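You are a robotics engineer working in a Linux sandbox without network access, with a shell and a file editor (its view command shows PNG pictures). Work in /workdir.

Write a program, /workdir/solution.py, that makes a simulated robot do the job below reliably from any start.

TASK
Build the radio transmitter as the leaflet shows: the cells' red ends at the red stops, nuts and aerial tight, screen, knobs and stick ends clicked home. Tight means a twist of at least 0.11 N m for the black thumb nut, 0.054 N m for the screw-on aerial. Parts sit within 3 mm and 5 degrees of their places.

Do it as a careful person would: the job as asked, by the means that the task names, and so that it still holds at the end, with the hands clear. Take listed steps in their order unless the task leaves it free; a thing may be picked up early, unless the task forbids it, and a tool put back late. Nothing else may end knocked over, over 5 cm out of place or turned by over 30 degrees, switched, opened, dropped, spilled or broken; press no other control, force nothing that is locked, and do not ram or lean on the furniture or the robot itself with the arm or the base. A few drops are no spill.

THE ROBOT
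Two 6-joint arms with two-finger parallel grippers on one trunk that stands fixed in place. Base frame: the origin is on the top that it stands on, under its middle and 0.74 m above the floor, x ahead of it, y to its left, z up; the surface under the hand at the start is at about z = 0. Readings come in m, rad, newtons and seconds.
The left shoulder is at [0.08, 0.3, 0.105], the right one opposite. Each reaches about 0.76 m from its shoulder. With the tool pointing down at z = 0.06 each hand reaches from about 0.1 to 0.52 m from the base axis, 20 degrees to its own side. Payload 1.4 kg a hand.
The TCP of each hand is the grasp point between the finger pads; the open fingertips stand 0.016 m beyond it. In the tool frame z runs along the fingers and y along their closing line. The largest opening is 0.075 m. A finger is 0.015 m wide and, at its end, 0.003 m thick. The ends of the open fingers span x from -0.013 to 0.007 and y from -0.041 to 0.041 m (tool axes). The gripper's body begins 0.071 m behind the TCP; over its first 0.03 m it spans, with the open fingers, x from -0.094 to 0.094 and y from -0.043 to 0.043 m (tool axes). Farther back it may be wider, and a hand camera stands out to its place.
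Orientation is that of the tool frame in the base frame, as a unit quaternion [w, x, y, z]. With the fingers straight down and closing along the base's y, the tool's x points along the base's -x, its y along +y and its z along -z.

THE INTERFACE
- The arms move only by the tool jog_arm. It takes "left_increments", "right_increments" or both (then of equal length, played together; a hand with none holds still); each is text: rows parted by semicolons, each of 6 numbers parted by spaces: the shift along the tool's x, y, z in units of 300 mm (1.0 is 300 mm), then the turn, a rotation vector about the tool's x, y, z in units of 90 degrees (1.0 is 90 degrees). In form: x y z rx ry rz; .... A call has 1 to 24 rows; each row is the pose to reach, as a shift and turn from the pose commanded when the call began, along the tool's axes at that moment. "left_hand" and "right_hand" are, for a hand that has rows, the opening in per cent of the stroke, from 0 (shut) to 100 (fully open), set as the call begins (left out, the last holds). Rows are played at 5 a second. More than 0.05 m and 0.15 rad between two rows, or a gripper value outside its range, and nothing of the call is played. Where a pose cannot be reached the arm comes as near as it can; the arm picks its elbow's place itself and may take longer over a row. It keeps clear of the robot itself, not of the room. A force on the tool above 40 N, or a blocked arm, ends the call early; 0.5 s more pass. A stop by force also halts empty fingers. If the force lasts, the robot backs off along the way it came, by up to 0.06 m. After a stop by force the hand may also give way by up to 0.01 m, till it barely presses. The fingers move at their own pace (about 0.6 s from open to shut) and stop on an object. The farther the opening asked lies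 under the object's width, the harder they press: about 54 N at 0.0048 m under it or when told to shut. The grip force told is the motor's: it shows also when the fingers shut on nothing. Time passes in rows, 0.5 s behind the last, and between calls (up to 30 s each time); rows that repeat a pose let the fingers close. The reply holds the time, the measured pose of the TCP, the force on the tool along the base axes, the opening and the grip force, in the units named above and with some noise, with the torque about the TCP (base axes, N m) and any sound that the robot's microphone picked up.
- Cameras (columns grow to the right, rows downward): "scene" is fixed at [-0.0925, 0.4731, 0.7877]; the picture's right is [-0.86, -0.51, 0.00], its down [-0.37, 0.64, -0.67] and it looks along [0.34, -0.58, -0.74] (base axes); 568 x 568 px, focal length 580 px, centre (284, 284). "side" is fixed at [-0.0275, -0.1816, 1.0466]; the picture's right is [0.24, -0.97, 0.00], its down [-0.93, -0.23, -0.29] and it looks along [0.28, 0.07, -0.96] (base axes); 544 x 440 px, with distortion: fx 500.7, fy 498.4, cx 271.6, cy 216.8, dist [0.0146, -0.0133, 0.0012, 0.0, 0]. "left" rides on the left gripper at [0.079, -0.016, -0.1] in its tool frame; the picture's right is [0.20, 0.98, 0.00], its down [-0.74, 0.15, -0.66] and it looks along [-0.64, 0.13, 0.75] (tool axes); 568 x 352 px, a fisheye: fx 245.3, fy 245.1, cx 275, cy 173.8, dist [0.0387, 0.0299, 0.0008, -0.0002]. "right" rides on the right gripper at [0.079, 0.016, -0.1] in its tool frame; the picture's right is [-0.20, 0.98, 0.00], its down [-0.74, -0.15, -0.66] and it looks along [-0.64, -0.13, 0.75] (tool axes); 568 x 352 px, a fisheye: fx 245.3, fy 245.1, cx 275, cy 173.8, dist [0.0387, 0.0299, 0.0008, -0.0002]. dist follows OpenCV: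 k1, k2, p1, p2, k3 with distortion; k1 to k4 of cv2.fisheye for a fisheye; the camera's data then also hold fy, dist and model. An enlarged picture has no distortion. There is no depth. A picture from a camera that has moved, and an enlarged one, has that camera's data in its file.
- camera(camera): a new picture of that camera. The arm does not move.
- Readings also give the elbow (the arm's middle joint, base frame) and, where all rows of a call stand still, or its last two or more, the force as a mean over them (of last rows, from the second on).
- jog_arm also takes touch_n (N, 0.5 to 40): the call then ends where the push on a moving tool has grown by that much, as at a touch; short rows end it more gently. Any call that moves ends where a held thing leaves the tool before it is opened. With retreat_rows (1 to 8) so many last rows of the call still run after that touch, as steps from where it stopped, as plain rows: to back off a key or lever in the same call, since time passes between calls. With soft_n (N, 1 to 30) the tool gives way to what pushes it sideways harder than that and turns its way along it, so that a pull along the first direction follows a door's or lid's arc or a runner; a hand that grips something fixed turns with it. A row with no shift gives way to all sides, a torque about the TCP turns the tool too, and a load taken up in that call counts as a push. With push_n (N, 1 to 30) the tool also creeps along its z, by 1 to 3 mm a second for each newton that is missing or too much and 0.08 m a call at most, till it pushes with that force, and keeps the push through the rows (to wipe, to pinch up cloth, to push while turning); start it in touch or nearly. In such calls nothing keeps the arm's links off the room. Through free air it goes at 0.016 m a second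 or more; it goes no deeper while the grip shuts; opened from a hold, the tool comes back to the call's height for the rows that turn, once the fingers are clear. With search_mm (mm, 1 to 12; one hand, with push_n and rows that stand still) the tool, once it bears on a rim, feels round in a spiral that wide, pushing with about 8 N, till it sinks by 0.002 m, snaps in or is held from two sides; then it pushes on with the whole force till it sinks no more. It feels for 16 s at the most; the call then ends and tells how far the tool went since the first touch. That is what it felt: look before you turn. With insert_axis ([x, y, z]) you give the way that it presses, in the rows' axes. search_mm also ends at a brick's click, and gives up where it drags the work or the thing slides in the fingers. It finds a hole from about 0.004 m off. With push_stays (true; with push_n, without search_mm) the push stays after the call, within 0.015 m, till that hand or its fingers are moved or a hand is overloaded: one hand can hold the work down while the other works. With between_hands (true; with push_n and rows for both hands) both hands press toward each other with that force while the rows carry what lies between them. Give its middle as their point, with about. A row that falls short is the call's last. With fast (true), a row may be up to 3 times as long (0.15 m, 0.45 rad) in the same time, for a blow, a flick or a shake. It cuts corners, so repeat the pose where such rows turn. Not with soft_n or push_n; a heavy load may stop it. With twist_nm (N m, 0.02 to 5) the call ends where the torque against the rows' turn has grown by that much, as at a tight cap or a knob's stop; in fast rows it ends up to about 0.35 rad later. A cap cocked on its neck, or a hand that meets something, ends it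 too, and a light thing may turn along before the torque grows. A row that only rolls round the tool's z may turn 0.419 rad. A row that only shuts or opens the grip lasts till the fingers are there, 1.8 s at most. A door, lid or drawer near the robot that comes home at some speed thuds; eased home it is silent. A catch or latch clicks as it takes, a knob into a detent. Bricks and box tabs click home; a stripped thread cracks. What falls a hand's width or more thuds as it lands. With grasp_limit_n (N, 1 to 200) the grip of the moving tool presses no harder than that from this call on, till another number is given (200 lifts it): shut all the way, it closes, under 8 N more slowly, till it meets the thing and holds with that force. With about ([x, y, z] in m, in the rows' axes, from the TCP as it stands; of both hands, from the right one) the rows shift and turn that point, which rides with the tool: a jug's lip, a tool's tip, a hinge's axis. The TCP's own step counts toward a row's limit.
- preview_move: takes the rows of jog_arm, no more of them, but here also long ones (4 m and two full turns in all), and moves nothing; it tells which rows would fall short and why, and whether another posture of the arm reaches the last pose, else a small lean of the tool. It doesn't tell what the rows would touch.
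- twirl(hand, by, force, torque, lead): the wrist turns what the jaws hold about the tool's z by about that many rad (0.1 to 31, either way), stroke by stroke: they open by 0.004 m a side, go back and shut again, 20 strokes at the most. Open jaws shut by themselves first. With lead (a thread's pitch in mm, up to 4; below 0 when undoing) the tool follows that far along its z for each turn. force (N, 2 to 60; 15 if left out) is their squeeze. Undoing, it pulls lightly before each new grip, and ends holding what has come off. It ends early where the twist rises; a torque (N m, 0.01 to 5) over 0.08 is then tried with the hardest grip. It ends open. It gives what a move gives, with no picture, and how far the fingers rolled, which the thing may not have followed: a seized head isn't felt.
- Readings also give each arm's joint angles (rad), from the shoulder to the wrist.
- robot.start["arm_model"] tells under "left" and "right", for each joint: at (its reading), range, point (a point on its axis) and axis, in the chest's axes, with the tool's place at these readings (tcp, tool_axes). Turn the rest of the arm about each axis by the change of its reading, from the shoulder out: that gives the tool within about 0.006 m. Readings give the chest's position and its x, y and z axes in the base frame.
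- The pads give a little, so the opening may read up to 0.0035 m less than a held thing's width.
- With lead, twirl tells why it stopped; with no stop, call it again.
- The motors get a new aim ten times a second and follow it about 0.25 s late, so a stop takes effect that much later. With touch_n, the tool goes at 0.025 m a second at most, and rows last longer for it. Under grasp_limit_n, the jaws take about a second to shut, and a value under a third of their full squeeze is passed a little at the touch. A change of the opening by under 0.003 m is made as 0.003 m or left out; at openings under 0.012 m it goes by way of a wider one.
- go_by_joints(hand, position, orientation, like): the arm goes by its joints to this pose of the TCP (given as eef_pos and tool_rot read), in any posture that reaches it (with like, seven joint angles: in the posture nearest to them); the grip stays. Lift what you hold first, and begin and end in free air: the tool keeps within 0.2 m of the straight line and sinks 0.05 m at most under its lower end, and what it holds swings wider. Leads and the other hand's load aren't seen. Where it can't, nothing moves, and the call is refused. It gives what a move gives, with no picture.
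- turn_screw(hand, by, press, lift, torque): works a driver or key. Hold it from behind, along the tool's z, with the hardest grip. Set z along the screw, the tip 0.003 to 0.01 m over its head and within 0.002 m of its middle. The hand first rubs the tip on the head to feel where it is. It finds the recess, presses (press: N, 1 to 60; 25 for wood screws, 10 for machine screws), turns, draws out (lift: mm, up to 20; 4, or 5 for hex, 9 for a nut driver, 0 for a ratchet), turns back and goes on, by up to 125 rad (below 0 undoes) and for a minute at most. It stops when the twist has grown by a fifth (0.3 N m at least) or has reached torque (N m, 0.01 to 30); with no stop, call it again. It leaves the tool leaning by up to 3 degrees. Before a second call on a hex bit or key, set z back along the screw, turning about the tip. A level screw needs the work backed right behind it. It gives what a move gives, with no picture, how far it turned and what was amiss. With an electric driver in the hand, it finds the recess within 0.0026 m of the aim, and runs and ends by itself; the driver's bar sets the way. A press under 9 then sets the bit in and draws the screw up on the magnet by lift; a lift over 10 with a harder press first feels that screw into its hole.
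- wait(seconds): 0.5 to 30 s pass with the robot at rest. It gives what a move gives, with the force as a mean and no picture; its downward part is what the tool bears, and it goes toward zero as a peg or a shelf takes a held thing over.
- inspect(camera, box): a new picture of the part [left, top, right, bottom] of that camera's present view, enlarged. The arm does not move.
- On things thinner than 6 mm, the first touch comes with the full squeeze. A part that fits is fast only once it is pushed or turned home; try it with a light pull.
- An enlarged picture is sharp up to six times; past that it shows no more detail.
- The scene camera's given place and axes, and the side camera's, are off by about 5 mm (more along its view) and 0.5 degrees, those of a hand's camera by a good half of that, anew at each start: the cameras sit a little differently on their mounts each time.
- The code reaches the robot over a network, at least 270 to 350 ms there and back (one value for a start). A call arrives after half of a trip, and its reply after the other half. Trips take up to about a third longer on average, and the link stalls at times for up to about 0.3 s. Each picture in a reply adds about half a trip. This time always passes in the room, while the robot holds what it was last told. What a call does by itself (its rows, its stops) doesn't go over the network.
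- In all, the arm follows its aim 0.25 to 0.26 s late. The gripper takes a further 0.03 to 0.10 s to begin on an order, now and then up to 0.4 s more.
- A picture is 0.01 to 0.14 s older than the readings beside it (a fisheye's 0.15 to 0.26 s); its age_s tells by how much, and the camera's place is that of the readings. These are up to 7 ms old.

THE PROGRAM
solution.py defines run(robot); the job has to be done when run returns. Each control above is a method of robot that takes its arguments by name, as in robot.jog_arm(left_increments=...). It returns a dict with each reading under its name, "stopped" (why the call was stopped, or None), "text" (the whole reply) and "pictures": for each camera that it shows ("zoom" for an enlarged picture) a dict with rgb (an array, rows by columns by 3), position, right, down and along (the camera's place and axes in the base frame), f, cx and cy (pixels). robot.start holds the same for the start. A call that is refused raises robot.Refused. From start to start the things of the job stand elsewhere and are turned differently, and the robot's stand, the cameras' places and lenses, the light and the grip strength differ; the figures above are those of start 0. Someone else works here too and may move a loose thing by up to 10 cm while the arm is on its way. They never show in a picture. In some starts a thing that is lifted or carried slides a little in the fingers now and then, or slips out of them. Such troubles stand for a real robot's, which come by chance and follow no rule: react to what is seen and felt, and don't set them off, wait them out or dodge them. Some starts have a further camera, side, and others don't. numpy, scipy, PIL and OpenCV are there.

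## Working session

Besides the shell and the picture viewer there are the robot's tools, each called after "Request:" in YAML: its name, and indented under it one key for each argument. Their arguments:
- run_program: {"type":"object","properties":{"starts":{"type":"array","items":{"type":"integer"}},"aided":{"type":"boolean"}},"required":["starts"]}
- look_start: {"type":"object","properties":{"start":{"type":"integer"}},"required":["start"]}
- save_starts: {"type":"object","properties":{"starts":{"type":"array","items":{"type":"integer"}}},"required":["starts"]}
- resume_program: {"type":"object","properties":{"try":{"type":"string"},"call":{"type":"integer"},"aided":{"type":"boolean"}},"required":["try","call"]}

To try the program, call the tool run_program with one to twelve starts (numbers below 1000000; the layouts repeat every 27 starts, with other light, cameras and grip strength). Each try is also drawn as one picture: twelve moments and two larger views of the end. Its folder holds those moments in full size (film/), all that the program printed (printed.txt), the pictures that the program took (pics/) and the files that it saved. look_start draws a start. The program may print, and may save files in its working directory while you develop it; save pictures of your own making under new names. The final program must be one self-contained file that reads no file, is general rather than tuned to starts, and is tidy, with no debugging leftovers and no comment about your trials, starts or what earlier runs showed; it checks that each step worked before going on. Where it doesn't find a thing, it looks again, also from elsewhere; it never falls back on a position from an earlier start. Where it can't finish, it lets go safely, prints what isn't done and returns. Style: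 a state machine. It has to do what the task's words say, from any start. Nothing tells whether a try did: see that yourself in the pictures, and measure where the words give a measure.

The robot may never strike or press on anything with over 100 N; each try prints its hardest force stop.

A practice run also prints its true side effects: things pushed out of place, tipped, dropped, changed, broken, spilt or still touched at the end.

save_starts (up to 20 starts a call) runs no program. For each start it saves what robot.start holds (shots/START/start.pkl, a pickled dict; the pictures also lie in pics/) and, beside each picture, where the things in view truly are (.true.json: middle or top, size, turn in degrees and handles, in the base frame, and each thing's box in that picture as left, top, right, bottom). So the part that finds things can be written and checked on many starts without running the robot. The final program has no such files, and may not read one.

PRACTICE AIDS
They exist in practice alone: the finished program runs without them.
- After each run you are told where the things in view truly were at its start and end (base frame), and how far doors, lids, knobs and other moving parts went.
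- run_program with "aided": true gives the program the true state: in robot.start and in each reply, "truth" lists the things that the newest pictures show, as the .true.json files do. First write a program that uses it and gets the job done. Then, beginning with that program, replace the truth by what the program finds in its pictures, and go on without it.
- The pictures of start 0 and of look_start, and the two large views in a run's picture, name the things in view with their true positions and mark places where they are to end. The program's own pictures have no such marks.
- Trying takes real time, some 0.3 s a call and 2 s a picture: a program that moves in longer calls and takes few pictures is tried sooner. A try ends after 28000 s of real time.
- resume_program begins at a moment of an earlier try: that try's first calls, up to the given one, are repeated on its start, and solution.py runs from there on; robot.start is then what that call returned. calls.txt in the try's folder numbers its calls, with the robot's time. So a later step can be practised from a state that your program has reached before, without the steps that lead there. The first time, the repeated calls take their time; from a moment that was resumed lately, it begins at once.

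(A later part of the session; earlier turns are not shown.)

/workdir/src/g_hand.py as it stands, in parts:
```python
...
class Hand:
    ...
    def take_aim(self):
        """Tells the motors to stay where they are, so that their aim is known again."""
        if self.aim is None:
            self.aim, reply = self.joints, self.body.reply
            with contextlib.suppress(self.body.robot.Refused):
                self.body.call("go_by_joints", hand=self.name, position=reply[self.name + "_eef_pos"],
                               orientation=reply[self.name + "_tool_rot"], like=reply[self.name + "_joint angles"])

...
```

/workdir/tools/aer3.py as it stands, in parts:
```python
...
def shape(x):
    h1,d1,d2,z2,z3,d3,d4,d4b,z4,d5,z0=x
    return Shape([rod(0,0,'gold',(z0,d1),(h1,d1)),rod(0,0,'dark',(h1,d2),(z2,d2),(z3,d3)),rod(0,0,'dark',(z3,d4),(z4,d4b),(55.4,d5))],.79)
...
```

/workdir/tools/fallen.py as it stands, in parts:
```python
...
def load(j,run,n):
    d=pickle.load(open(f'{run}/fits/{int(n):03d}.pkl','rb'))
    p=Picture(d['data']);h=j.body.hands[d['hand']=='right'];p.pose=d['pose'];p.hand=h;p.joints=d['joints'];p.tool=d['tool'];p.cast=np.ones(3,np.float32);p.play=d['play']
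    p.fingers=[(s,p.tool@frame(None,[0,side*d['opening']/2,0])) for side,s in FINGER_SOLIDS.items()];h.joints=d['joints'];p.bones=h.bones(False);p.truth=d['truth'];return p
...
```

Request:
run_program:
  starts: [412,416,419,421,423,425,426,427,428,430]

```text
start 412: the program ran to its end; ended at 1949 s after 1005 calls; force stops 0; side effects: none; picture: runs/037_start412/film.png
truly, at the start (base frame, m): transmitter back shell middle [0.262, 0.046, 0.026], turned 5.0 degrees; transmitter face shell middle [0.398, 0.335, 0.019], turned 79.0 degrees; main board middle [0.159, 0.332, 0.019], turned 72.0 degrees; radio module middle [0.545, -0.217, 0.023], turned 22.0 degrees; red stick gimbal middle [0.257, 0.326, 0.025], turned -48.0 degrees; toggle unit middle [0.223, -0.274, 0.026], turned -160.0 degrees; green round cell middle [0.199, -0.099, 0.011], turned -25.0 degrees; blue stick gimbal middle [0.26, 0.438, 0.025], turned -62.0 degrees; toggle unit middle [0.468, 0.059, 0.026], turned -172.0 degrees; green round cell middle [0.294, -0.079, 0.013], turned -102.0 degrees; display screen middle [0.355, -0.146, 0.01], turned -89.0 degrees; black thumb nut middle [0.444, -0.127, 0.009], turned 33.0 degrees; silver stick end middle [0.138, -0.219, 0.007], turned -53.0 degrees; yellow knob middle [0.466, -0.07, 0.008], turned 16.0 degrees; black thumb nut middle [0.324, -0.224, 0.009], turned 13.0 degrees; silver stick end middle [0.293, -0.274, 0.007], turned 126.0 degrees
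truly, at the end (base frame, m): transmitter back shell middle [0.265, 0.049, 0.026], turned 3.0 degrees; transmitter face shell middle [0.265, 0.049, 0.037], turned 3.0 degrees; main board middle [0.266, 0.021, 0.033], turned 3.0 degrees; radio module middle [0.262, 0.1, 0.027], turned -179.0 degrees; red stick gimbal middle [0.222, 0.061, 0.029], turned -88.0 degrees; toggle unit middle [0.322, 0.104, 0.03], turned 3.0 degrees; green round cell middle [0.302, -0.005, 0.02], turned 3.0 degrees; blue stick gimbal middle [0.306, 0.065, 0.029], turned -88.0 degrees; toggle unit middle [0.203, 0.099, 0.03], turned 92.0 degrees; green round cell middle [0.232, -0.007, 0.02], turned 3.0 degrees; display screen middle [0.266, 0.021, 0.026], turned 3.0 degrees; black thumb nut middle [0.19, 0.043, 0.05], turned 41.0 degrees; silver stick end middle [0.222, 0.061, 0.056], turned -128.0 degrees; yellow knob middle [0.32, 0.023, 0.049], turned -160.0 degrees; black thumb nut middle [0.339, 0.05, 0.05], turned -12.0 degrees; silver stick end middle [0.306, 0.065, 0.056], turned -8.0 degrees

start 416: the program ran to its end; ended at 1826 s after 965 calls; force stops 0; side effects: none; picture: runs/037_start416/film.png
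truly, at the start (base frame, m): transmitter back shell middle [0.291, -0.047, 0.026], turned -90.0 degrees; transmitter face shell middle [0.39, 0.205, 0.019], turned -97.0 degrees; main board middle [0.464, 0.391, 0.019], turned -34.0 degrees; radio module middle [0.42, -0.435, 0.023], turned -156.0 degrees; red stick gimbal middle [0.21, 0.102, 0.025], turned 40.0 degrees; toggle unit middle [0.283, 0.085, 0.026], turned -25.0 degrees; green round cell middle [0.035, -0.114, 0.009], turned -64.0 degrees; blue stick gimbal middle [0.157, 0.204, 0.025], turned -40.0 degrees; toggle unit middle [0.258, -0.282, 0.026], turned -37.0 degrees; green round cell middle [0.289, -0.211, 0.013], turned -99.0 degrees; display screen middle [0.364, -0.214, 0.01], turned -65.0 degrees; black thumb nut middle [0.326, -0.31, 0.009], turned -51.0 degrees; silver stick end middle [0.221, -0.373, 0.007], turned 138.0 degrees; yellow knob middle [0.441, -0.02, 0.008], turned -154.0 degrees; black thumb nut middle [0.338, -0.373, 0.009], turned -1.0 degrees; silver stick end middle [0.109, -0.454, 0.007], turned 36.0 degrees
truly, at the end (base frame, m): transmitter back shell middle [0.292, -0.048, 0.026], turned -90.0 degrees; transmitter face shell middle [0.291, -0.049, 0.037], turned -90.0 degrees; main board middle [0.264, -0.048, 0.033], turned -90.0 degrees; red stick gimbal middle [0.306, -0.007, 0.029], turned 90.0 degrees; toggle unit middle [0.344, 0.011, 0.03], turned -90.0 degrees; green round cell middle [0.237, -0.083, 0.02], turned -90.0 degrees; blue stick gimbal middle [0.305, -0.09, 0.029], turned 0.0 degrees; toggle unit middle [0.344, -0.108, 0.03], turned 0.0 degrees; green round cell middle [0.237, -0.013, 0.02], turned -90.0 degrees; display screen middle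 [0.264, -0.048, 0.026], turned -90.0 degrees; black thumb nut middle [0.289, 0.026, 0.05], turned -118.0 degrees; silver stick end middle [0.306, -0.007, 0.056], turned -63.0 degrees; yellow knob middle [0.264, 0.006, 0.049], turned -42.0 degrees; black thumb nut middle [0.288, -0.123, 0.05], turned 114.0 degrees; silver stick end middle [0.305, -0.09, 0.056], turned -147.0 degrees; yellow knob middle [0.263, -0.102, 0.049], turned 10.0 degrees

start 419: the program ran to its end; ended at 1814 s after 916 calls; force stops 0; side effects: none; picture: runs/037_start419/film.png
truly, at the start (base frame, m): transmitter back shell middle [0.171, 0.134, 0.026], turned -14.0 degrees; transmitter face shell middle [0.274, 0.333, 0.019], turned 81.0 degrees; main board middle [0.288, 0.585, 0.019], turned 131.0 degrees; radio module middle [0.446, 0.086, 0.023], turned -27.0 degrees; red stick gimbal middle [0.435, 0.524, 0.025], turned -123.0 degrees; toggle unit middle [0.372, 0.104, 0.026], turned 176.0 degrees; green round cell middle [0.236, -0.125, 0.009], turned 168.0 degrees; blue stick gimbal middle [0.412, 0.44, 0.025], turned -144.0 degrees; toggle unit middle [0.217, -0.181, 0.026], turned 110.0 degrees; green round cell middle [0.266, -0.012, 0.013], turned -96.0 degrees; display screen middle [0.345, -0.006, 0.01], turned -86.0 degrees; black thumb nut middle [0.48, -0.056, 0.009], turned -61.0 degrees; silver stick end middle [0.193, -0.243, 0.007], turned 160.0 degrees; yellow knob middle [0.393, 0.141, 0.008], turned -142.0 degrees; black thumb nut middle [0.468, -0.103, 0.009], turned 91.0 degrees; silver stick end middle [0.32, -0.331, 0.007], turned -29.0 degrees
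truly, at the end (base frame, m): transmitter back shell middle [0.171, 0.134, 0.026], turned -14.0 degrees; transmitter face shell middle [0.17, 0.134, 0.037], turned -14.0 degrees; main board middle [0.165, 0.107, 0.033], turned -14.0 degrees; radio module middle [0.183, 0.184, 0.027], turned 165.0 degrees; red stick gimbal middle [0.134, 0.158, 0.029], turned -104.0 degrees; toggle unit middle [0.126, 0.199, 0.03], turned -104.0 degrees; blue stick gimbal middle [0.215, 0.138, 0.029], turned 166.0 degrees; toggle unit middle [0.242, 0.17, 0.03], turned 76.0 degrees; green round cell middle [0.124, 0.089, 0.02], turned -14.0 degrees; display screen middle [0.165, 0.107, 0.026], turned -14.0 degrees; black thumb nut middle [0.098, 0.149, 0.05], turned -61.0 degrees; silver stick end middle [0.134, 0.158, 0.056], turned -25.0 degrees; yellow knob middle [0.112, 0.12, 0.049], turned 167.0 degrees; black thumb nut middle [0.243, 0.113, 0.05], turned 144.0 degrees; silver stick end middle [0.215, 0.138, 0.056], turned -16.0 degrees; yellow knob middle [0.217, 0.094, 0.049], turned -119.0 degrees

start 421: the program ran to its end; ended at 1930 s after 1045 calls; force stops 0; side effects: none; picture: runs/037_start421/film.png
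truly, at the start (base frame, m): transmitter back shell middle [0.291, 0.103, 0.026], turned -90.0 degrees; transmitter face shell middle [0.353, 0.34, 0.019], turned -94.0 degrees; main board middle [0.383, 0.582, 0.019], turned 180.0 degrees; radio module middle [0.48, -0.006, 0.023], turned 35.0 degrees; red stick gimbal middle [0.149, 0.167, 0.025], turned -96.0 degrees; toggle unit middle [0.351, -0.28, 0.026], turned 101.0 degrees; green round cell middle [0.244, -0.083, 0.013], turned -82.0 degrees; blue stick gimbal middle [0.427, 0.144, 0.025], turned -125.0 degrees; toggle unit middle [0.223, -0.332, 0.026], turned -172.0 degrees; green round cell middle [0.292, -0.075, 0.013], turned -82.0 degrees; display screen middle [0.349, -0.046, 0.01], turned -94.0 degrees; black thumb nut middle [0.258, -0.233, 0.009], turned 145.0 degrees; silver stick end middle [0.136, -0.19, 0.007], turned -145.0 degrees; yellow knob middle [0.417, 0.029, 0.008], turned -43.0 degrees; black thumb nut middle [0.31, -0.198, 0.009], turned 112.0 degrees; silver stick end middle [0.135, -0.289, 0.007], turned -156.0 degrees
truly, at the end (base frame, m): transmitter back shell middle [0.292, 0.1, 0.026], turned -92.0 degrees; transmitter face shell middle [0.292, 0.099, 0.037], turned -92.0 degrees; main board middle [0.264, 0.101, 0.033], turned -92.0 degrees; radio module middle [0.343, 0.098, 0.027], turned 87.0 degrees; red stick gimbal middle [0.308, 0.141, 0.029], turned -2.0 degrees; toggle unit middle [0.346, 0.158, 0.03], turned -92.0 degrees; green round cell middle [0.236, 0.067, 0.02], turned -92.0 degrees; blue stick gimbal middle [0.305, 0.058, 0.029], turned -2.0 degrees; toggle unit middle [0.343, 0.039, 0.03], turned -92.0 degrees; green round cell middle [0.238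, 0.137, 0.02], turned -92.0 degrees; display screen middle [0.264, 0.101, 0.026], turned -93.0 degrees; black thumb nut middle [0.287, 0.026, 0.05], turned 43.0 degrees; silver stick end middle [0.308, 0.141, 0.056], turned -162.0 degrees; yellow knob middle [0.266, 0.155, 0.049], turned 5.0 degrees; black thumb nut middle [0.291, 0.175, 0.05], turned -159.0 degrees; silver stick end middle [0.305, 0.058, 0.056], turned -27.0 degrees

start 423: the program ran to its end; ended at 1780 s after 887 calls; force stops 0; side effects: none; picture: runs/037_start423/film.png
truly, at the start (base frame, m): transmitter back shell middle [0.185, -0.029, 0.026], turned 132.0 degrees; transmitter face shell middle [0.39, 0.112, 0.019], turned -92.0 degrees; main board middle [0.248, 0.167, 0.019], turned 103.0 degrees; radio module middle [0.41, -0.034, 0.023], turned 143.0 degrees; red stick gimbal middle [0.317, 0.339, 0.025], turned -96.0 degrees; toggle unit middle [0.393, -0.229, 0.026], turned 164.0 degrees; green round cell middle [0.123, -0.191, 0.009], turned 94.0 degrees; blue stick gimbal middle [0.14, 0.21, 0.025], turned -157.0 degrees; toggle unit middle [0.11, -0.438, 0.026], turned 155.0 degrees; green round cell middle [0.275, -0.272, 0.013], turned -79.0 degrees; display screen middle [0.431, -0.15, 0.01], turned -93.0 degrees; black thumb nut middle [0.398, -0.365, 0.009], turned 171.0 degrees; silver stick end middle [0.33, -0.364, 0.007], turned -100.0 degrees; yellow knob middle [0.476, -0.067, 0.008], turned 142.0 degrees; black thumb nut middle [0.369, -0.445, 0.009], turned 49.0 degrees; silver stick end middle [0.22, -0.38, 0.011], turned -109.0 degrees
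truly, at the end (base frame, m): transmitter back shell middle [0.186, -0.03, 0.026], turned 133.0 degrees; transmitter face shell middle [0.187, -0.029, 0.037], turned 133.0 degrees; main board middle [0.207, -0.011, 0.033], turned 132.0 degrees; radio module middle [0.149, -0.065, 0.027], turned 131.0 degrees; red stick gimbal middle [0.205, -0.07, 0.029], turned 133.0 degrees; toggle unit middle [0.19, -0.109, 0.03], turned -137.0 degrees; green round cell middle [0.251, -0.019, 0.02], turned 132.0 degrees; blue stick gimbal middle [0.148, -0.008, 0.029], turned 43.0 degrees; toggle unit middle [0.108, -0.022, 0.03], turned -137.0 degrees; display screen middle [0.207, -0.011, 0.026], turned 132.0 degrees; black thumb nut middle [0.239, -0.083, 0.05], turned -162.0 degrees; silver stick end middle [0.148, -0.008, 0.056], turned -12.0 degrees; yellow knob middle [0.243, -0.051, 0.049], turned 53.0 degrees; black thumb nut middle [0.138, 0.026, 0.05], turned -168.0 degrees; silver stick end middle [0.205, -0.07, 0.056], turned -55.0 degrees; yellow knob middle [0.17, 0.029, 0.049], turned 178.0 degrees

start 425: the program ran to its end; ended at 1957 s after 996 calls; force stops 0; side effects: none; picture: runs/037_start425/film.png
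truly, at the start (base frame, m): transmitter back shell middle [0.369, -0.134, 0.026], turned -24.0 degrees; transmitter face shell middle [0.356, 0.084, 0.019], turned -93.0 degrees; main board middle [0.258, 0.233, 0.019], turned 21.0 degrees; radio module middle [0.317, -0.547, 0.023], turned 2.0 degrees; red stick gimbal middle [0.147, 0.05, 0.025], turned -172.0 degrees; toggle unit middle [0.56, -0.422, 0.026], turned 6.0 degrees; green round cell middle [0.158, -0.27, 0.009], turned 120.0 degrees; blue stick gimbal middle [0.2, -0.162, 0.025], turned 18.0 degrees; toggle unit middle [0.164, -0.483, 0.026], turned 105.0 degrees; green round cell middle [0.291, -0.354, 0.013], turned 72.0 degrees; display screen middle [0.362, -0.356, 0.01], turned -169.0 degrees; black thumb nut middle [0.498, -0.399, 0.009], turned 117.0 degrees; silver stick end middle [0.378, -0.44, 0.007], turned -121.0 degrees; yellow knob middle [0.455, -0.3, 0.008], turned 154.0 degrees; black thumb nut middle [0.287, -0.448, 0.009], turned 118.0 degrees; silver stick end middle [0.241, -0.551, 0.007], turned -131.0 degrees
truly, at the end (base frame, m): transmitter back shell middle [0.368, -0.134, 0.026], turned -24.0 degrees; transmitter face shell middle [0.367, -0.134, 0.037], turned -24.0 degrees; main board middle [0.356, -0.16, 0.033], turned -24.0 degrees; radio module middle [0.388, -0.087, 0.027], turned -25.0 degrees; red stick gimbal middle [0.335, -0.105, 0.029], turned -113.0 degrees; toggle unit middle [0.334, -0.063, 0.03], turned 67.0 degrees; green round cell middle [0.378, -0.199, 0.02], turned -24.0 degrees; blue stick gimbal middle [0.411, -0.138, 0.029], turned 66.0 degrees; toggle unit middle [0.443, -0.11, 0.03], turned 156.0 degrees; green round cell middle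 [0.313, -0.17, 0.02], turned -24.0 degrees; display screen middle [0.356, -0.16, 0.026], turned -24.0 degrees; black thumb nut middle [0.298, -0.107, 0.05], turned -154.0 degrees; silver stick end middle [0.335, -0.105, 0.056], turned 25.0 degrees; yellow knob middle [0.307, -0.138, 0.049], turned -150.0 degrees; black thumb nut middle [0.435, -0.167, 0.05], turned 49.0 degrees; silver stick end middle [0.411, -0.138, 0.056], turned 35.0 degrees

start 426: the program ran to its end; ended at 1791 s after 997 calls; force stops 0; side effects: none; picture: runs/037_start426/film.png
truly, at the start (base frame, m): transmitter back shell middle [0.291, 0.153, 0.026], turned -90.0 degrees; transmitter face shell middle [0.365, 0.415, 0.019], turned -104.0 degrees; main board middle [0.135, 0.493, 0.019], turned 155.0 degrees; radio module middle [0.57, -0.115, 0.023], turned 24.0 degrees; red stick gimbal middle [0.173, 0.224, 0.025], turned -114.0 degrees; toggle unit middle [0.153, -0.257, 0.026], turned 170.0 degrees; green round cell middle [0.039, 0.089, 0.009], turned -20.0 degrees; blue stick gimbal middle [0.448, 0.164, 0.025], turned -163.0 degrees; toggle unit middle [0.348, 0.03, 0.026], turned -12.0 degrees; green round cell middle [0.151, 0.178, 0.009], turned -160.0 degrees; display screen middle [0.331, -0.037, 0.01], turned -157.0 degrees; black thumb nut middle [0.184, -0.08, 0.009], turned -95.0 degrees; silver stick end middle [0.067, -0.035, 0.007], turned -147.0 degrees; yellow knob middle [0.421, -0.027, 0.008], turned -143.0 degrees; black thumb nut middle [0.234, -0.049, 0.009], turned -49.0 degrees; silver stick end middle [0.328, -0.095, 0.007], turned 19.0 degrees
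truly, at the end (base frame, m): transmitter back shell middle [0.291, 0.152, 0.026], turned -89.0 degrees; transmitter face shell middle [0.29, 0.151, 0.037], turned -89.0 degrees; main board middle [0.263, 0.151, 0.033], turned -89.0 degrees; radio module middle [0.341, 0.152, 0.027], turned 89.0 degrees; red stick gimbal middle [0.305, 0.193, 0.029], turned 1.0 degrees; toggle unit middle [0.344, 0.092, 0.03], turned 91.0 degrees; green round cell middle [0.236, 0.115, 0.02], turned -90.0 degrees; blue stick gimbal middle [0.305, 0.11, 0.029], turned 90.0 degrees; toggle unit middle [0.342, 0.212, 0.03], turned 1.0 degrees; display screen middle [0.263, 0.151, 0.026], turned -89.0 degrees; black thumb nut middle [0.288, 0.077, 0.05], turned 161.0 degrees; silver stick end middle [0.305, 0.11, 0.056], turned 43.0 degrees; yellow knob middle [0.264, 0.097, 0.049], turned 27.0 degrees; black thumb nut middle [0.287, 0.226, 0.05], turned -99.0 degrees; silver stick end middle [0.305, 0.193, 0.056], turned 36.0 degrees; yellow knob middle [0.261, 0.205, 0.049], turned -167.0 degrees

start 427: the program ran to its end; ended at 1926 s after 996 calls; force stops 0; side effects: none; picture: runs/037_start427/film.png
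truly, at the start (base frame, m): transmitter back shell middle [0.308, 0.159, 0.026], turned 20.0 degrees; transmitter face shell middle [0.42, 0.47, 0.019], turned -116.0 degrees; main board middle [0.18, 0.516, 0.019], turned 69.0 degrees; radio module middle [0.407, 0.022, 0.023], turned -31.0 degrees; red stick gimbal middle [0.116, 0.081, 0.025], turned -134.0 degrees; toggle unit middle [0.531, -0.149, 0.026], turned -158.0 degrees; green round cell middle [0.236, 0.011, 0.009], turned 118.0 degrees; blue stick gimbal middle [0.291, 0.302, 0.025], turned 65.0 degrees; toggle unit middle [0.304, -0.013, 0.026], turned 23.0 degrees; green round cell middle [0.199, -0.105, 0.013], turned -119.0 degrees; display screen middle [0.321, -0.067, 0.01], turned -25.0 degrees; black thumb nut middle [0.403, -0.042, 0.009], turned -102.0 degrees; silver stick end middle [0.036, -0.112, 0.007], turned 81.0 degrees; yellow knob middle [0.452, -0.101, 0.008], turned 36.0 degrees; black thumb nut middle [0.31, -0.179, 0.009], turned 51.0 degrees; silver stick end middle [0.022, -0.194, 0.007], turned -149.0 degrees
truly, at the end (base frame, m): transmitter back shell middle [0.307, 0.159, 0.026], turned 19.0 degrees; transmitter face shell middle [0.307, 0.158, 0.037], turned 19.0 degrees; main board middle [0.316, 0.132, 0.033], turned 19.0 degrees; radio module middle [0.29, 0.207, 0.027], turned -162.0 degrees; red stick gimbal middle [0.263, 0.158, 0.029], turned -71.0 degrees; toggle unit middle [0.347, 0.227, 0.03], turned -71.0 degrees; green round cell middle [0.292, 0.094, 0.02], turned 19.0 degrees; blue stick gimbal middle [0.342, 0.185, 0.029], turned 109.0 degrees; toggle unit middle [0.233, 0.188, 0.03], turned 109.0 degrees; green round cell middle [0.359,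 0.119, 0.02], turned 19.0 degrees; display screen middle [0.316, 0.132, 0.026], turned 19.0 degrees; black thumb nut middle [0.238, 0.131, 0.05], turned -7.0 degrees; silver stick end middle [0.263, 0.158, 0.056], turned -33.0 degrees; yellow knob middle [0.367, 0.15, 0.049], turned 77.0 degrees; black thumb nut middle [0.378, 0.18, 0.05], turned 140.0 degrees; silver stick end middle [0.342, 0.185, 0.056], turned 78.0 degrees

start 428: the program ran to its end; ended at 1814 s after 1013 calls; force stops 0; side effects: none; picture: runs/037_start428/film.png
truly, at the start (base frame, m): transmitter back shell middle [0.291, -0.147, 0.026], turned -90.0 degrees; transmitter face shell middle [0.419, 0.135, 0.019], turned -109.0 degrees; main board middle [0.147, 0.177, 0.019], turned -169.0 degrees; radio module middle [0.464, -0.246, 0.023], turned 75.0 degrees; red stick gimbal middle [0.101, 0.032, 0.025], turned -140.0 degrees; toggle unit middle [0.445, -0.158, 0.026], turned 106.0 degrees; green round cell middle [0.141, -0.311, 0.013], turned -101.0 degrees; blue stick gimbal middle [0.195, 0.017, 0.025], turned 58.0 degrees; toggle unit middle [0.444, -0.574, 0.026], turned -100.0 degrees; green round cell middle [0.188, -0.32, 0.013], turned -101.0 degrees; display screen middle [0.281, -0.314, 0.01], turned 151.0 degrees; black thumb nut middle [0.259, -0.415, 0.009], turned -17.0 degrees; silver stick end middle [0.262, -0.481, 0.007], turned 68.0 degrees; yellow knob middle [0.446, -0.115, 0.008], turned 163.0 degrees; black thumb nut middle [0.311, -0.492, 0.009], turned -82.0 degrees; silver stick end middle [0.175, -0.482, 0.007], turned -151.0 degrees
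truly, at the end (base frame, m): transmitter back shell middle [0.291, -0.148, 0.026], turned -90.0 degrees; transmitter face shell middle [0.29, -0.148, 0.037], turned -90.0 degrees; main board middle [0.263, -0.148, 0.033], turned -90.0 degrees; radio module middle [0.342, -0.148, 0.027], turned 88.0 degrees; red stick gimbal middle [0.304, -0.107, 0.029], turned 180.0 degrees; toggle unit middle [0.342, -0.088, 0.03], turned 90.0 degrees; green round cell middle [0.235, -0.184, 0.02], turned -90.0 degrees; blue stick gimbal middle [0.305, -0.19, 0.029], turned 0.0 degrees; toggle unit middle [0.342, -0.208, 0.03], turned -90.0 degrees; green round cell middle [0.236, -0.113, 0.02], turned -90.0 degrees; display screen middle [0.263, -0.148, 0.026], turned -90.0 degrees; black thumb nut middle [0.288, -0.074, 0.05], turned 11.0 degrees; silver stick end middle [0.304, -0.107, 0.056], turned -109.0 degrees; yellow knob middle [0.263, -0.094, 0.049], turned -63.0 degrees; black thumb nut middle [0.287, -0.223, 0.05], turned -61.0 degrees; silver stick end middle [0.305, -0.19, 0.056], turned -13.0 degrees

start 430: the program ran to its end; ended at 1799 s after 984 calls; force stops 0; side effects: none; picture: runs/037_start430/film.png
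truly, at the start (base frame, m): transmitter back shell middle [0.257, -0.135, 0.026], turned 107.0 degrees; transmitter face shell middle [0.429, 0.068, 0.019], turned -90.0 degrees; main board middle [0.455, 0.228, 0.019], turned -24.0 degrees; radio module middle [0.421, -0.136, 0.023], turned -78.0 degrees; red stick gimbal middle [0.257, 0.048, 0.025], turned -166.0 degrees; toggle unit middle [0.353, -0.462, 0.026], turned -23.0 degrees; green round cell middle [0.185, -0.32, 0.013], turned -88.0 degrees; blue stick gimbal middle [0.283, 0.213, 0.025], turned 113.0 degrees; toggle unit middle [0.122, -0.568, 0.026], turned 44.0 degrees; green round cell middle [0.27, -0.295, 0.011], turned 40.0 degrees; display screen middle [0.41, -0.264, 0.01], turned -92.0 degrees; black thumb nut middle [0.403, -0.349, 0.009], turned 58.0 degrees; silver stick end middle [0.325, -0.581, 0.007], turned -135.0 degrees; yellow knob middle [0.467, -0.215, 0.008], turned -7.0 degrees; black thumb nut middle [0.294, -0.412, 0.009], turned -178.0 degrees; silver stick end middle [0.317, -0.625, 0.007], turned 55.0 degrees
truly, at the end (base frame, m): transmitter back shell middle [0.258, -0.138, 0.026], turned 107.0 degrees; transmitter face shell middle [0.259, -0.139, 0.037], turned 107.0 degrees; main board middle [0.285, -0.131, 0.033], turned 106.0 degrees; radio module middle [0.209, -0.153, 0.027], turned 105.0 degrees; red stick gimbal middle [0.256, -0.182, 0.029], turned -73.0 degrees; toggle unit middle [0.225, -0.211, 0.03], turned 106.0 degrees; green round cell middle [0.301, -0.089, 0.02], turned 107.0 degrees; blue stick gimbal middle [0.232, -0.102, 0.029], turned -73.0 degrees; toggle unit middle [0.191, -0.096, 0.03], turned 107.0 degrees; display screen middle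 [0.285, -0.131, 0.026], turned 106.0 degrees; black thumb nut middle [0.282, -0.209, 0.05], turned 60.0 degrees; silver stick end middle [0.256, -0.182, 0.056], turned -30.0 degrees; yellow knob middle [0.3, -0.182, 0.049], turned -82.0 degrees; black thumb nut middle [0.239, -0.066, 0.05], turned -136.0 degrees; silver stick end middle [0.232, -0.102, 0.056], turned -33.0 degrees; yellow knob middle [0.27, -0.079, 0.049], turned -54.0 degrees
```

```bash
cd /workdir; for r in runs/037_*; do echo $r "printed: $(cat $r/printed.txt | head -3)" pics $(ls $r/pics/*.png | wc -l); done; head -3 runs/037_start419/calls.txt | cut -c1-250; grep -n "twist_nm" runs/037_start419/calls.txt | tail -3 | cut -c1-400; ls runs/037_start419/film; python - <<'E'
import glob,cv2,numpy as np
ims=[]
for r in sorted(glob.glob('/workdir/runs/037_*')):
    f=sorted(glob.glob(r+'/pics/*.png'),key=lambda p:int(p.split('/')[-1].split('_')[0]))[-1]
    im=cv2.resize(cv2.imread(f),(400,400)); cv2.putText(im,r[-3:],(5,22),0,.8,(0,255,255),2); ims.append(im)
ims+=[0*ims[0]]*2
cv2.imwrite('/workdir/view/m.jpg',np.vstack([np.hstack(ims[i:i+4]) for i in (0,4,8)]))
ims=[]
for r in sorted(glob.glob('/workdir/runs/037_*')):
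    im=cv2.imread(r+'/film.png')[600:1000,120:520].copy(); cv2.putText(im,r[-3:],(5,22),0,.8,(0,255,255),2); ims.append(im)
ims+=[0*ims[0]]*2
cv2.imwrite('/workdir/view/n.jpg',np.vstack([np.hstack(ims[i:i+4]) for i in (0,4,8)]))
E
```

```text
runs/037_start412 printed:  pics 186
runs/037_start416 printed:  pics 181
runs/037_start419 printed:  pics 178
runs/037_start421 printed:  pics 183
runs/037_start423 printed:  pics 168
runs/037_start425 printed:  pics 211
runs/037_start426 printed:  pics 192
runs/037_start427 printed:  pics 192
runs/037_start428 printed:  pics 178
runs/037_start430 printed:  pics 174
1 0.3 s camera
2 0.8 s camera
3 2.1 s go_by_joints
00_0s.png
01_52s.png
02_98s.png
03_167s.png
04_296s.png
05_415s.png
06_633s.png
07_821s.png
08_1011s.png
09_1257s.png
10_1475s.png
11_1814s.png
```

View /workdir/view/m.jpg

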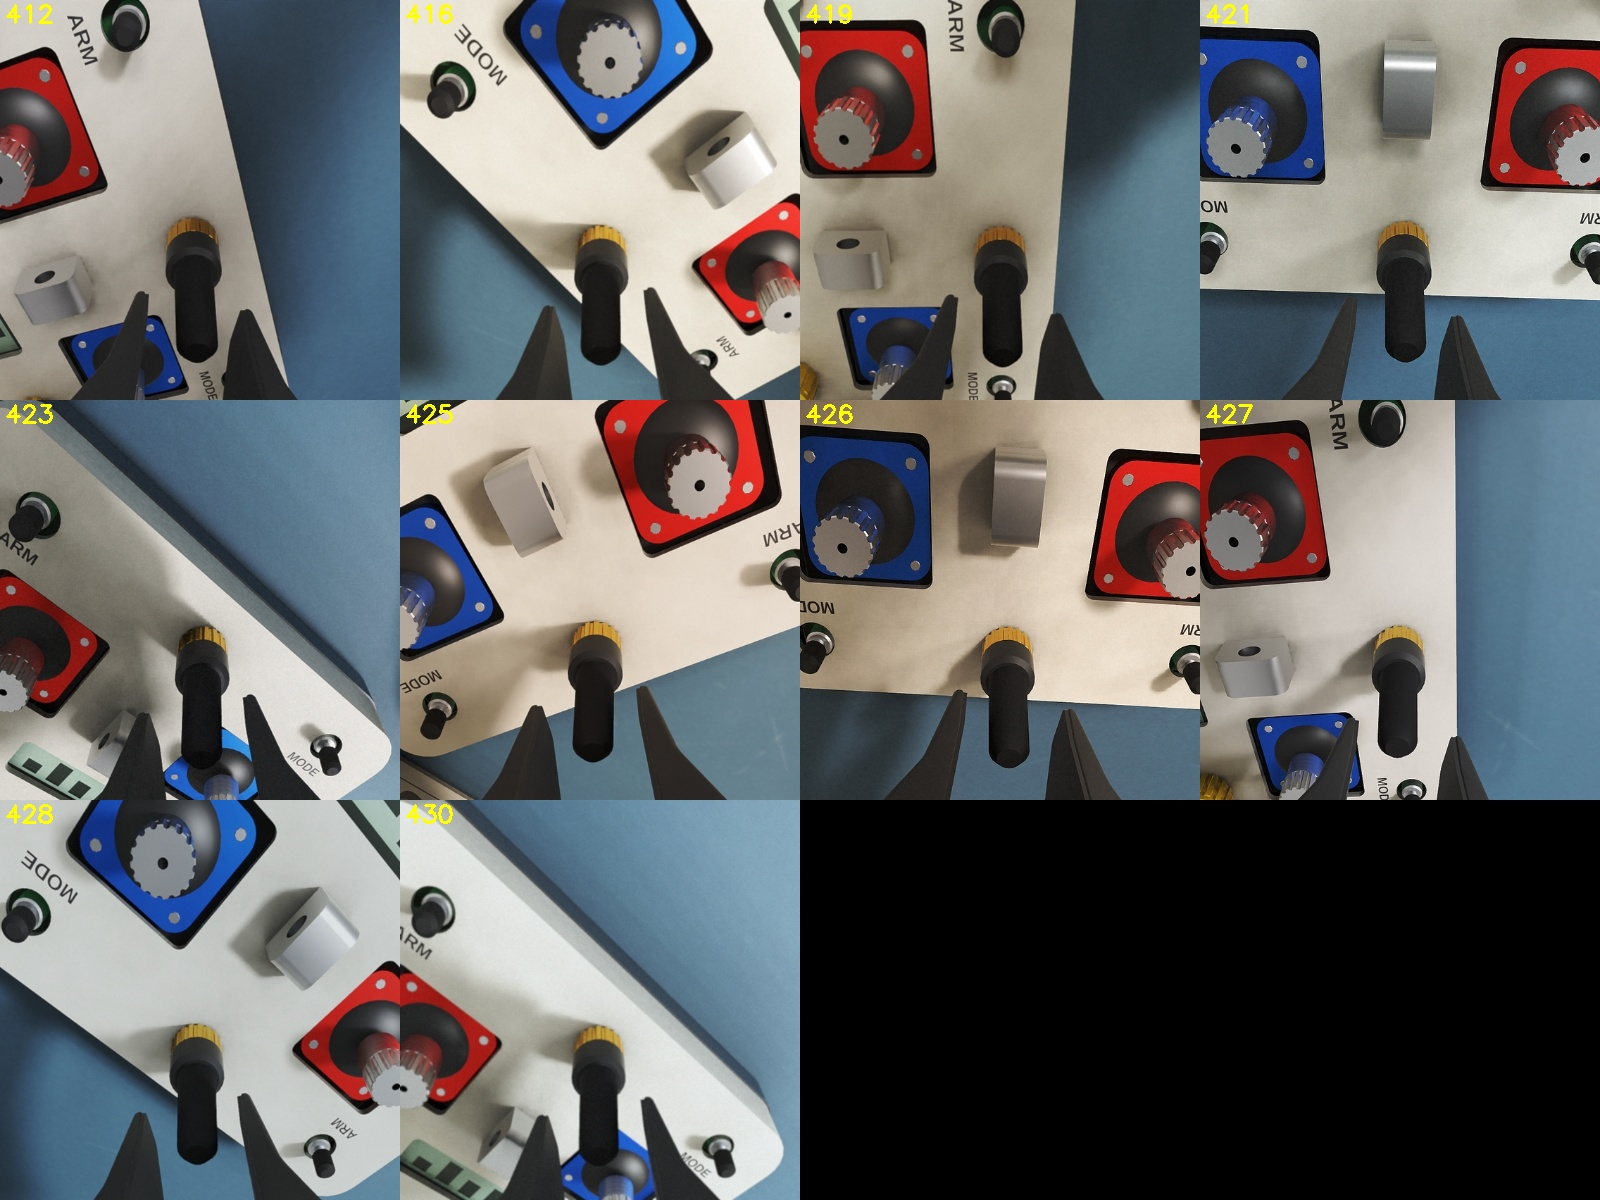

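View /workdir/view/n.jpg

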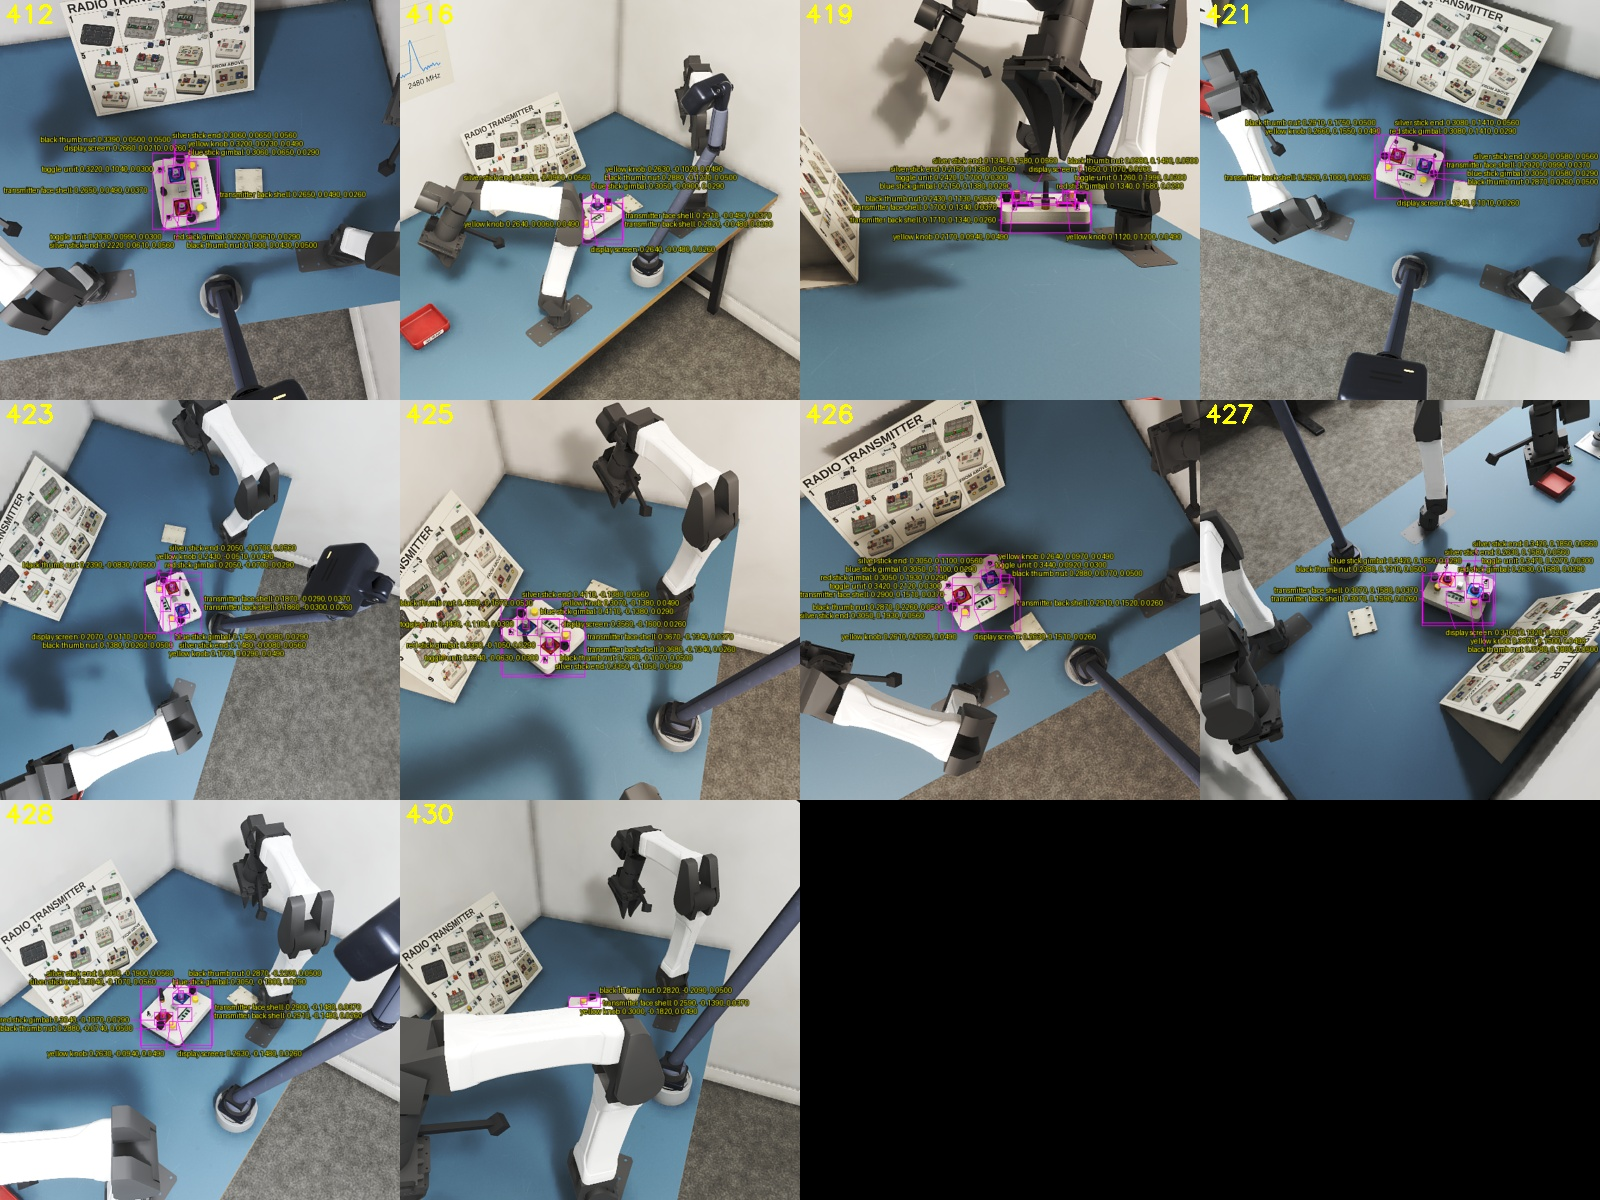

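```bash
cd /workdir; python - <<'E'
import glob,cv2,json,numpy as np
for r in sorted(glob.glob('/workdir/runs/037_*')):
    fs=sorted(glob.glob(r+'/pics/*.json'),key=lambda p:int(p.split('/')[-1].split('_')[0]))
    fs=[f for f in fs if 'true' not in f]
    out=[]
    for i,f in enumerate(fs):
        d=json.load(open(f))
        if i>25 and d['position'][2]>.215: out.append('%d:%s(%.2f)'%(i,f.split('/')[-1].split('_')[0],d['position'][2]))
    print(r[-3:],len(fs),' '.join(out))
ims=[]
for n,box in ((412,(186,190)),(421,(208,168)),(425,(143,245)),(427,(260,195)),(428,(176,215))):
    im=cv2.imread(sorted(glob.glob(f'/workdir/runs/037_start{n}/film/*.png'))[-1]); s=im.shape[0]/400
    x,y=int(box[0]*s),int(box[1]*s);h=int(55*s)
    im=cv2.resize(im[y-h:y+h,x-h:x+h],(320,320),interpolation=cv2.INTER_CUBIC); cv2.putText(im,str(n),(5,22),0,.8,(0,255,255),2); ims.append(im)
cv2.imwrite('/workdir/view/m.jpg',np.hstack(ims))
E
```

```text
412 186 26:066(0.35) 27:068(0.35) 28:071(0.34) 29:073(0.28) 30:076(0.33) 31:078(0.29) 32:081(0.40) 33:083(0.38) 34:085(0.33) 35:088(0.32) 36:090(0.33) 37:093(0.32) 38:095(0.35) 39:097(0.31) 40:100(0.30) 41:103(0.35) 42:106(0.32) 43:108(0.29) 44:110(0.37)
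416 181 26:064(0.34) 27:066(0.33) 28:068(0.33) 29:071(0.31) 30:073(0.35) 31:075(0.34) 32:078(0.32) 33:080(0.25) 34:083(0.31) 35:085(0.34) 36:087(0.33) 37:090(0.30) 38:092(0.30) 39:095(0.35) 40:098(0.25) 41:100(0.27) 42:103(0.23) 43:105(0.24) 44:107(0.29) 45:111(0.26) 46:113(0.25) 47:115(0.24) 48:118(0.23) 49:120(0.25) 69:246(0.28)
419 178 26:066(0.32) 27:069(0.31) 28:071(0.34) 29:073(0.25) 30:076(0.32) 31:078(0.33) 32:081(0.33) 33:083(0.30) 34:085(0.34) 35:088(0.30) 36:090(0.34) 37:092(0.34) 38:096(0.35) 39:098(0.37) 40:101(0.32) 41:103(0.35) 42:105(0.32) 43:108(0.23) 44:110(0.23) 45:113(0.27) 46:117(0.25) 47:119(0.26) 48:122(0.26) 49:124(0.26) 50:126(0.27) 51:129(0.22) 52:131(0.22) 53:136(0.22) 54:138(0.23) 55:140(0.22) 56:142(0.23) 57:145(0.23) 58:147(0.23)
421 183 26:066(0.34) 27:068(0.31) 28:071(0.29) 29:073(0.34) 30:076(0.27) 31:078(0.33) 32:081(0.35) 33:085(0.30) 34:087(0.31) 35:089(0.30) 36:092(0.35) 37:094(0.33) 38:096(0.33) 39:099(0.34) 40:103(0.32) 41:105(0.30) 42:107(0.37) 43:111(0.32) 44:113(0.29) 153:911(0.25) 154:914(0.25)
423 168 26:071(0.34) 27:073(0.34) 28:075(0.30) 29:078(0.33) 30:080(0.35) 31:082(0.35) 32:085(0.34) 33:087(0.35) 34:090(0.33) 35:092(0.32) 36:095(0.34) 37:097(0.33) 38:099(0.35) 39:102(0.33) 40:104(0.37) 41:106(0.34) 42:109(0.36) 43:113(0.32) 44:115(0.36) 45:117(0.33) 46:120(0.37) 47:122(0.30)
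425 211 26:066(0.33) 27:068(0.35) 28:071(0.35) 29:073(0.32) 30:075(0.33) 31:078(0.34) 32:080(0.39) 33:082(0.32) 34:085(0.34) 35:087(0.34) 36:090(0.25) 37:092(0.35) 38:094(0.27) 39:097(0.31) 40:100(0.31) 41:103(0.27) 42:105(0.34) 43:107(0.36) 44:110(0.32) 45:113(0.36) 46:116(0.34) 47:118(0.24) 48:120(0.32) 49:123(0.26) 50:125(0.24) 51:127(0.24) 52:129(0.24) 53:132(0.25) 54:135(0.25) 55:137(0.25) 57:142(0.22) 58:144(0.26) 59:146(0.27) 60:149(0.24) 61:151(0.24) 62:153(0.26) 129:527(0.29) 154:758(0.24) 155:760(0.24) 156:762(0.24) 157:764(0.23) 158:766(0.26) 159:768(0.27) 161:776(0.28) 162:778(0.28) 163:780(0.27) 164:782(0.26) 165:784(0.27) 166:786(0.23) 167:789(0.23) 168:791(0.23) 169:793(0.22) 170:795(0.25) 171:797(0.25) 172:799(0.26) 173:801(0.25) 191:907(0.26)
426 192 26:065(0.34) 27:067(0.31) 28:070(0.33) 29:073(0.35) 30:075(0.35) 31:079(0.34) 32:083(0.36) 33:085(0.28) 34:087(0.29) 35:090(0.39) 36:092(0.34) 37:094(0.34) 38:097(0.32) 39:099(0.33) 40:101(0.36) 41:104(0.29) 42:109(0.33) 43:112(0.38) 44:115(0.34) 45:118(0.28) 46:120(0.28) 47:122(0.28) 48:124(0.24) 49:127(0.25) 50:130(0.25) 51:132(0.25) 52:134(0.25) 53:137(0.24) 54:139(0.26) 55:143(0.26) 56:145(0.26) 57:147(0.22) 59:151(0.23) 60:154(0.23) 61:156(0.22) 63:160(0.25) 64:162(0.23) 68:173(0.24)
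427 192 26:067(0.34) 27:070(0.34) 28:072(0.30) 29:074(0.25) 30:077(0.33) 31:079(0.33) 32:083(0.29) 33:085(0.30) 34:087(0.31) 35:090(0.29) 36:092(0.35) 37:094(0.35) 38:097(0.32) 39:099(0.33) 40:101(0.35) 41:104(0.35) 42:106(0.37) 43:108(0.33) 44:111(0.32) 45:113(0.32) 149:763(0.28)
428 178 26:067(0.34) 27:069(0.34) 28:072(0.35) 29:075(0.31) 30:077(0.27) 31:079(0.36) 32:082(0.39) 33:084(0.35) 34:088(0.33) 35:090(0.34) 36:093(0.30) 37:095(0.36) 38:097(0.34) 39:101(0.36) 40:103(0.38) 41:106(0.35) 42:108(0.31) 43:110(0.34) 44:113(0.36) 45:115(0.29) 46:118(0.26) 47:120(0.28) 48:122(0.25) 49:124(0.28) 50:127(0.28) 51:129(0.25) 52:131(0.22) 53:133(0.26)
430 174 26:064(0.38) 27:066(0.31) 28:069(0.31) 29:072(0.39) 30:074(0.35) 31:076(0.33) 32:079(0.32) 33:082(0.29) 34:084(0.34) 35:086(0.34) 36:089(0.33) 37:091(0.33) 38:093(0.34) 39:096(0.33) 40:098(0.34) 41:100(0.32) 42:103(0.35) 43:105(0.34) 44:107(0.37) 45:109(0.33) 46:112(0.33) 47:114(0.37) 48:118(0.32) 49:120(0.36) 50:122(0.32) 51:125(0.24)
```

View /workdir/view/m.jpg

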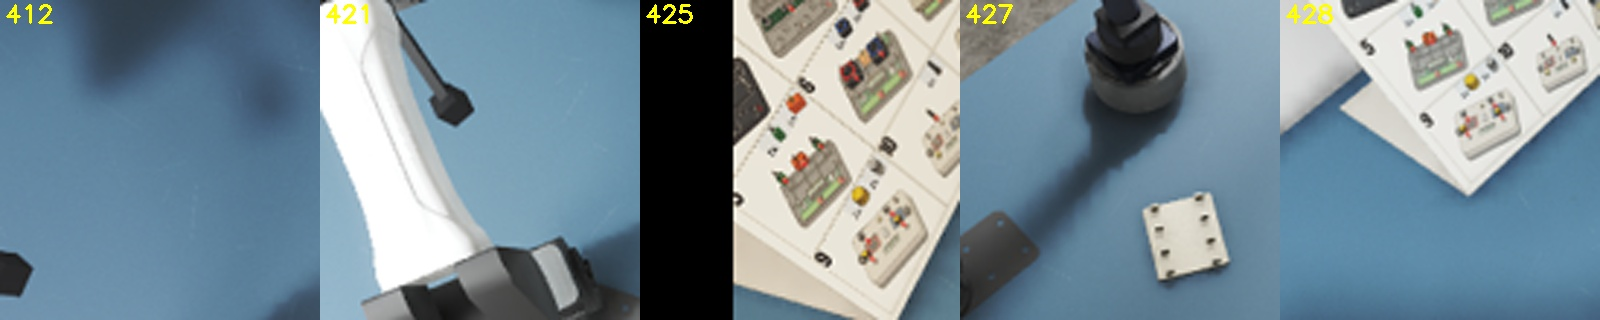

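```bash
cd /workdir; python - <<'E'
import glob,cv2,json,numpy as np
def pics(n): return sorted(glob.glob(f'/workdir/runs/037_start{n}/pics/*.png'),key=lambda p:int(p.split('/')[-1].split('_')[0]))
ims=[]
for n,box in ((412,(186,190)),(421,(208,168)),(425,(143,245)),(427,(260,195)),(428,(176,215))):
    im=cv2.imread(sorted(glob.glob(f'/workdir/runs/037_start{n}/film/*.png'))[-1]); s=im.shape[0]/400
    x,y=int((box[0]-200)*s+im.shape[1]/2),int(box[1]*s);h=int(55*s)
    im=cv2.resize(im[y-h:y+h,x-h:x+h],(320,320),interpolation=cv2.INTER_CUBIC); cv2.putText(im,str(n),(5,22),0,.8,(0,255,255),2); ims.append(im)
cv2.imwrite('/workdir/view/m.jpg',np.hstack(ims))
rows=[]
for n,a in ((416,65),(421,149),(425,125),(425,148),(425,157),(425,171),(425,187),(426,64),(427,145)):
    fs=pics(n); row=[]
    for i in range(a,a+8):
        im=cv2.resize(cv2.imread(fs[i]),(200,200)); cv2.putText(im,f'{n}:{i}',(3,14),0,.5,(0,255,255),1); row.append(im)
    rows.append(np.hstack(row))
cv2.imwrite('/workdir/view/n.jpg',np.vstack(rows))
E
```

```text
(no output)
```

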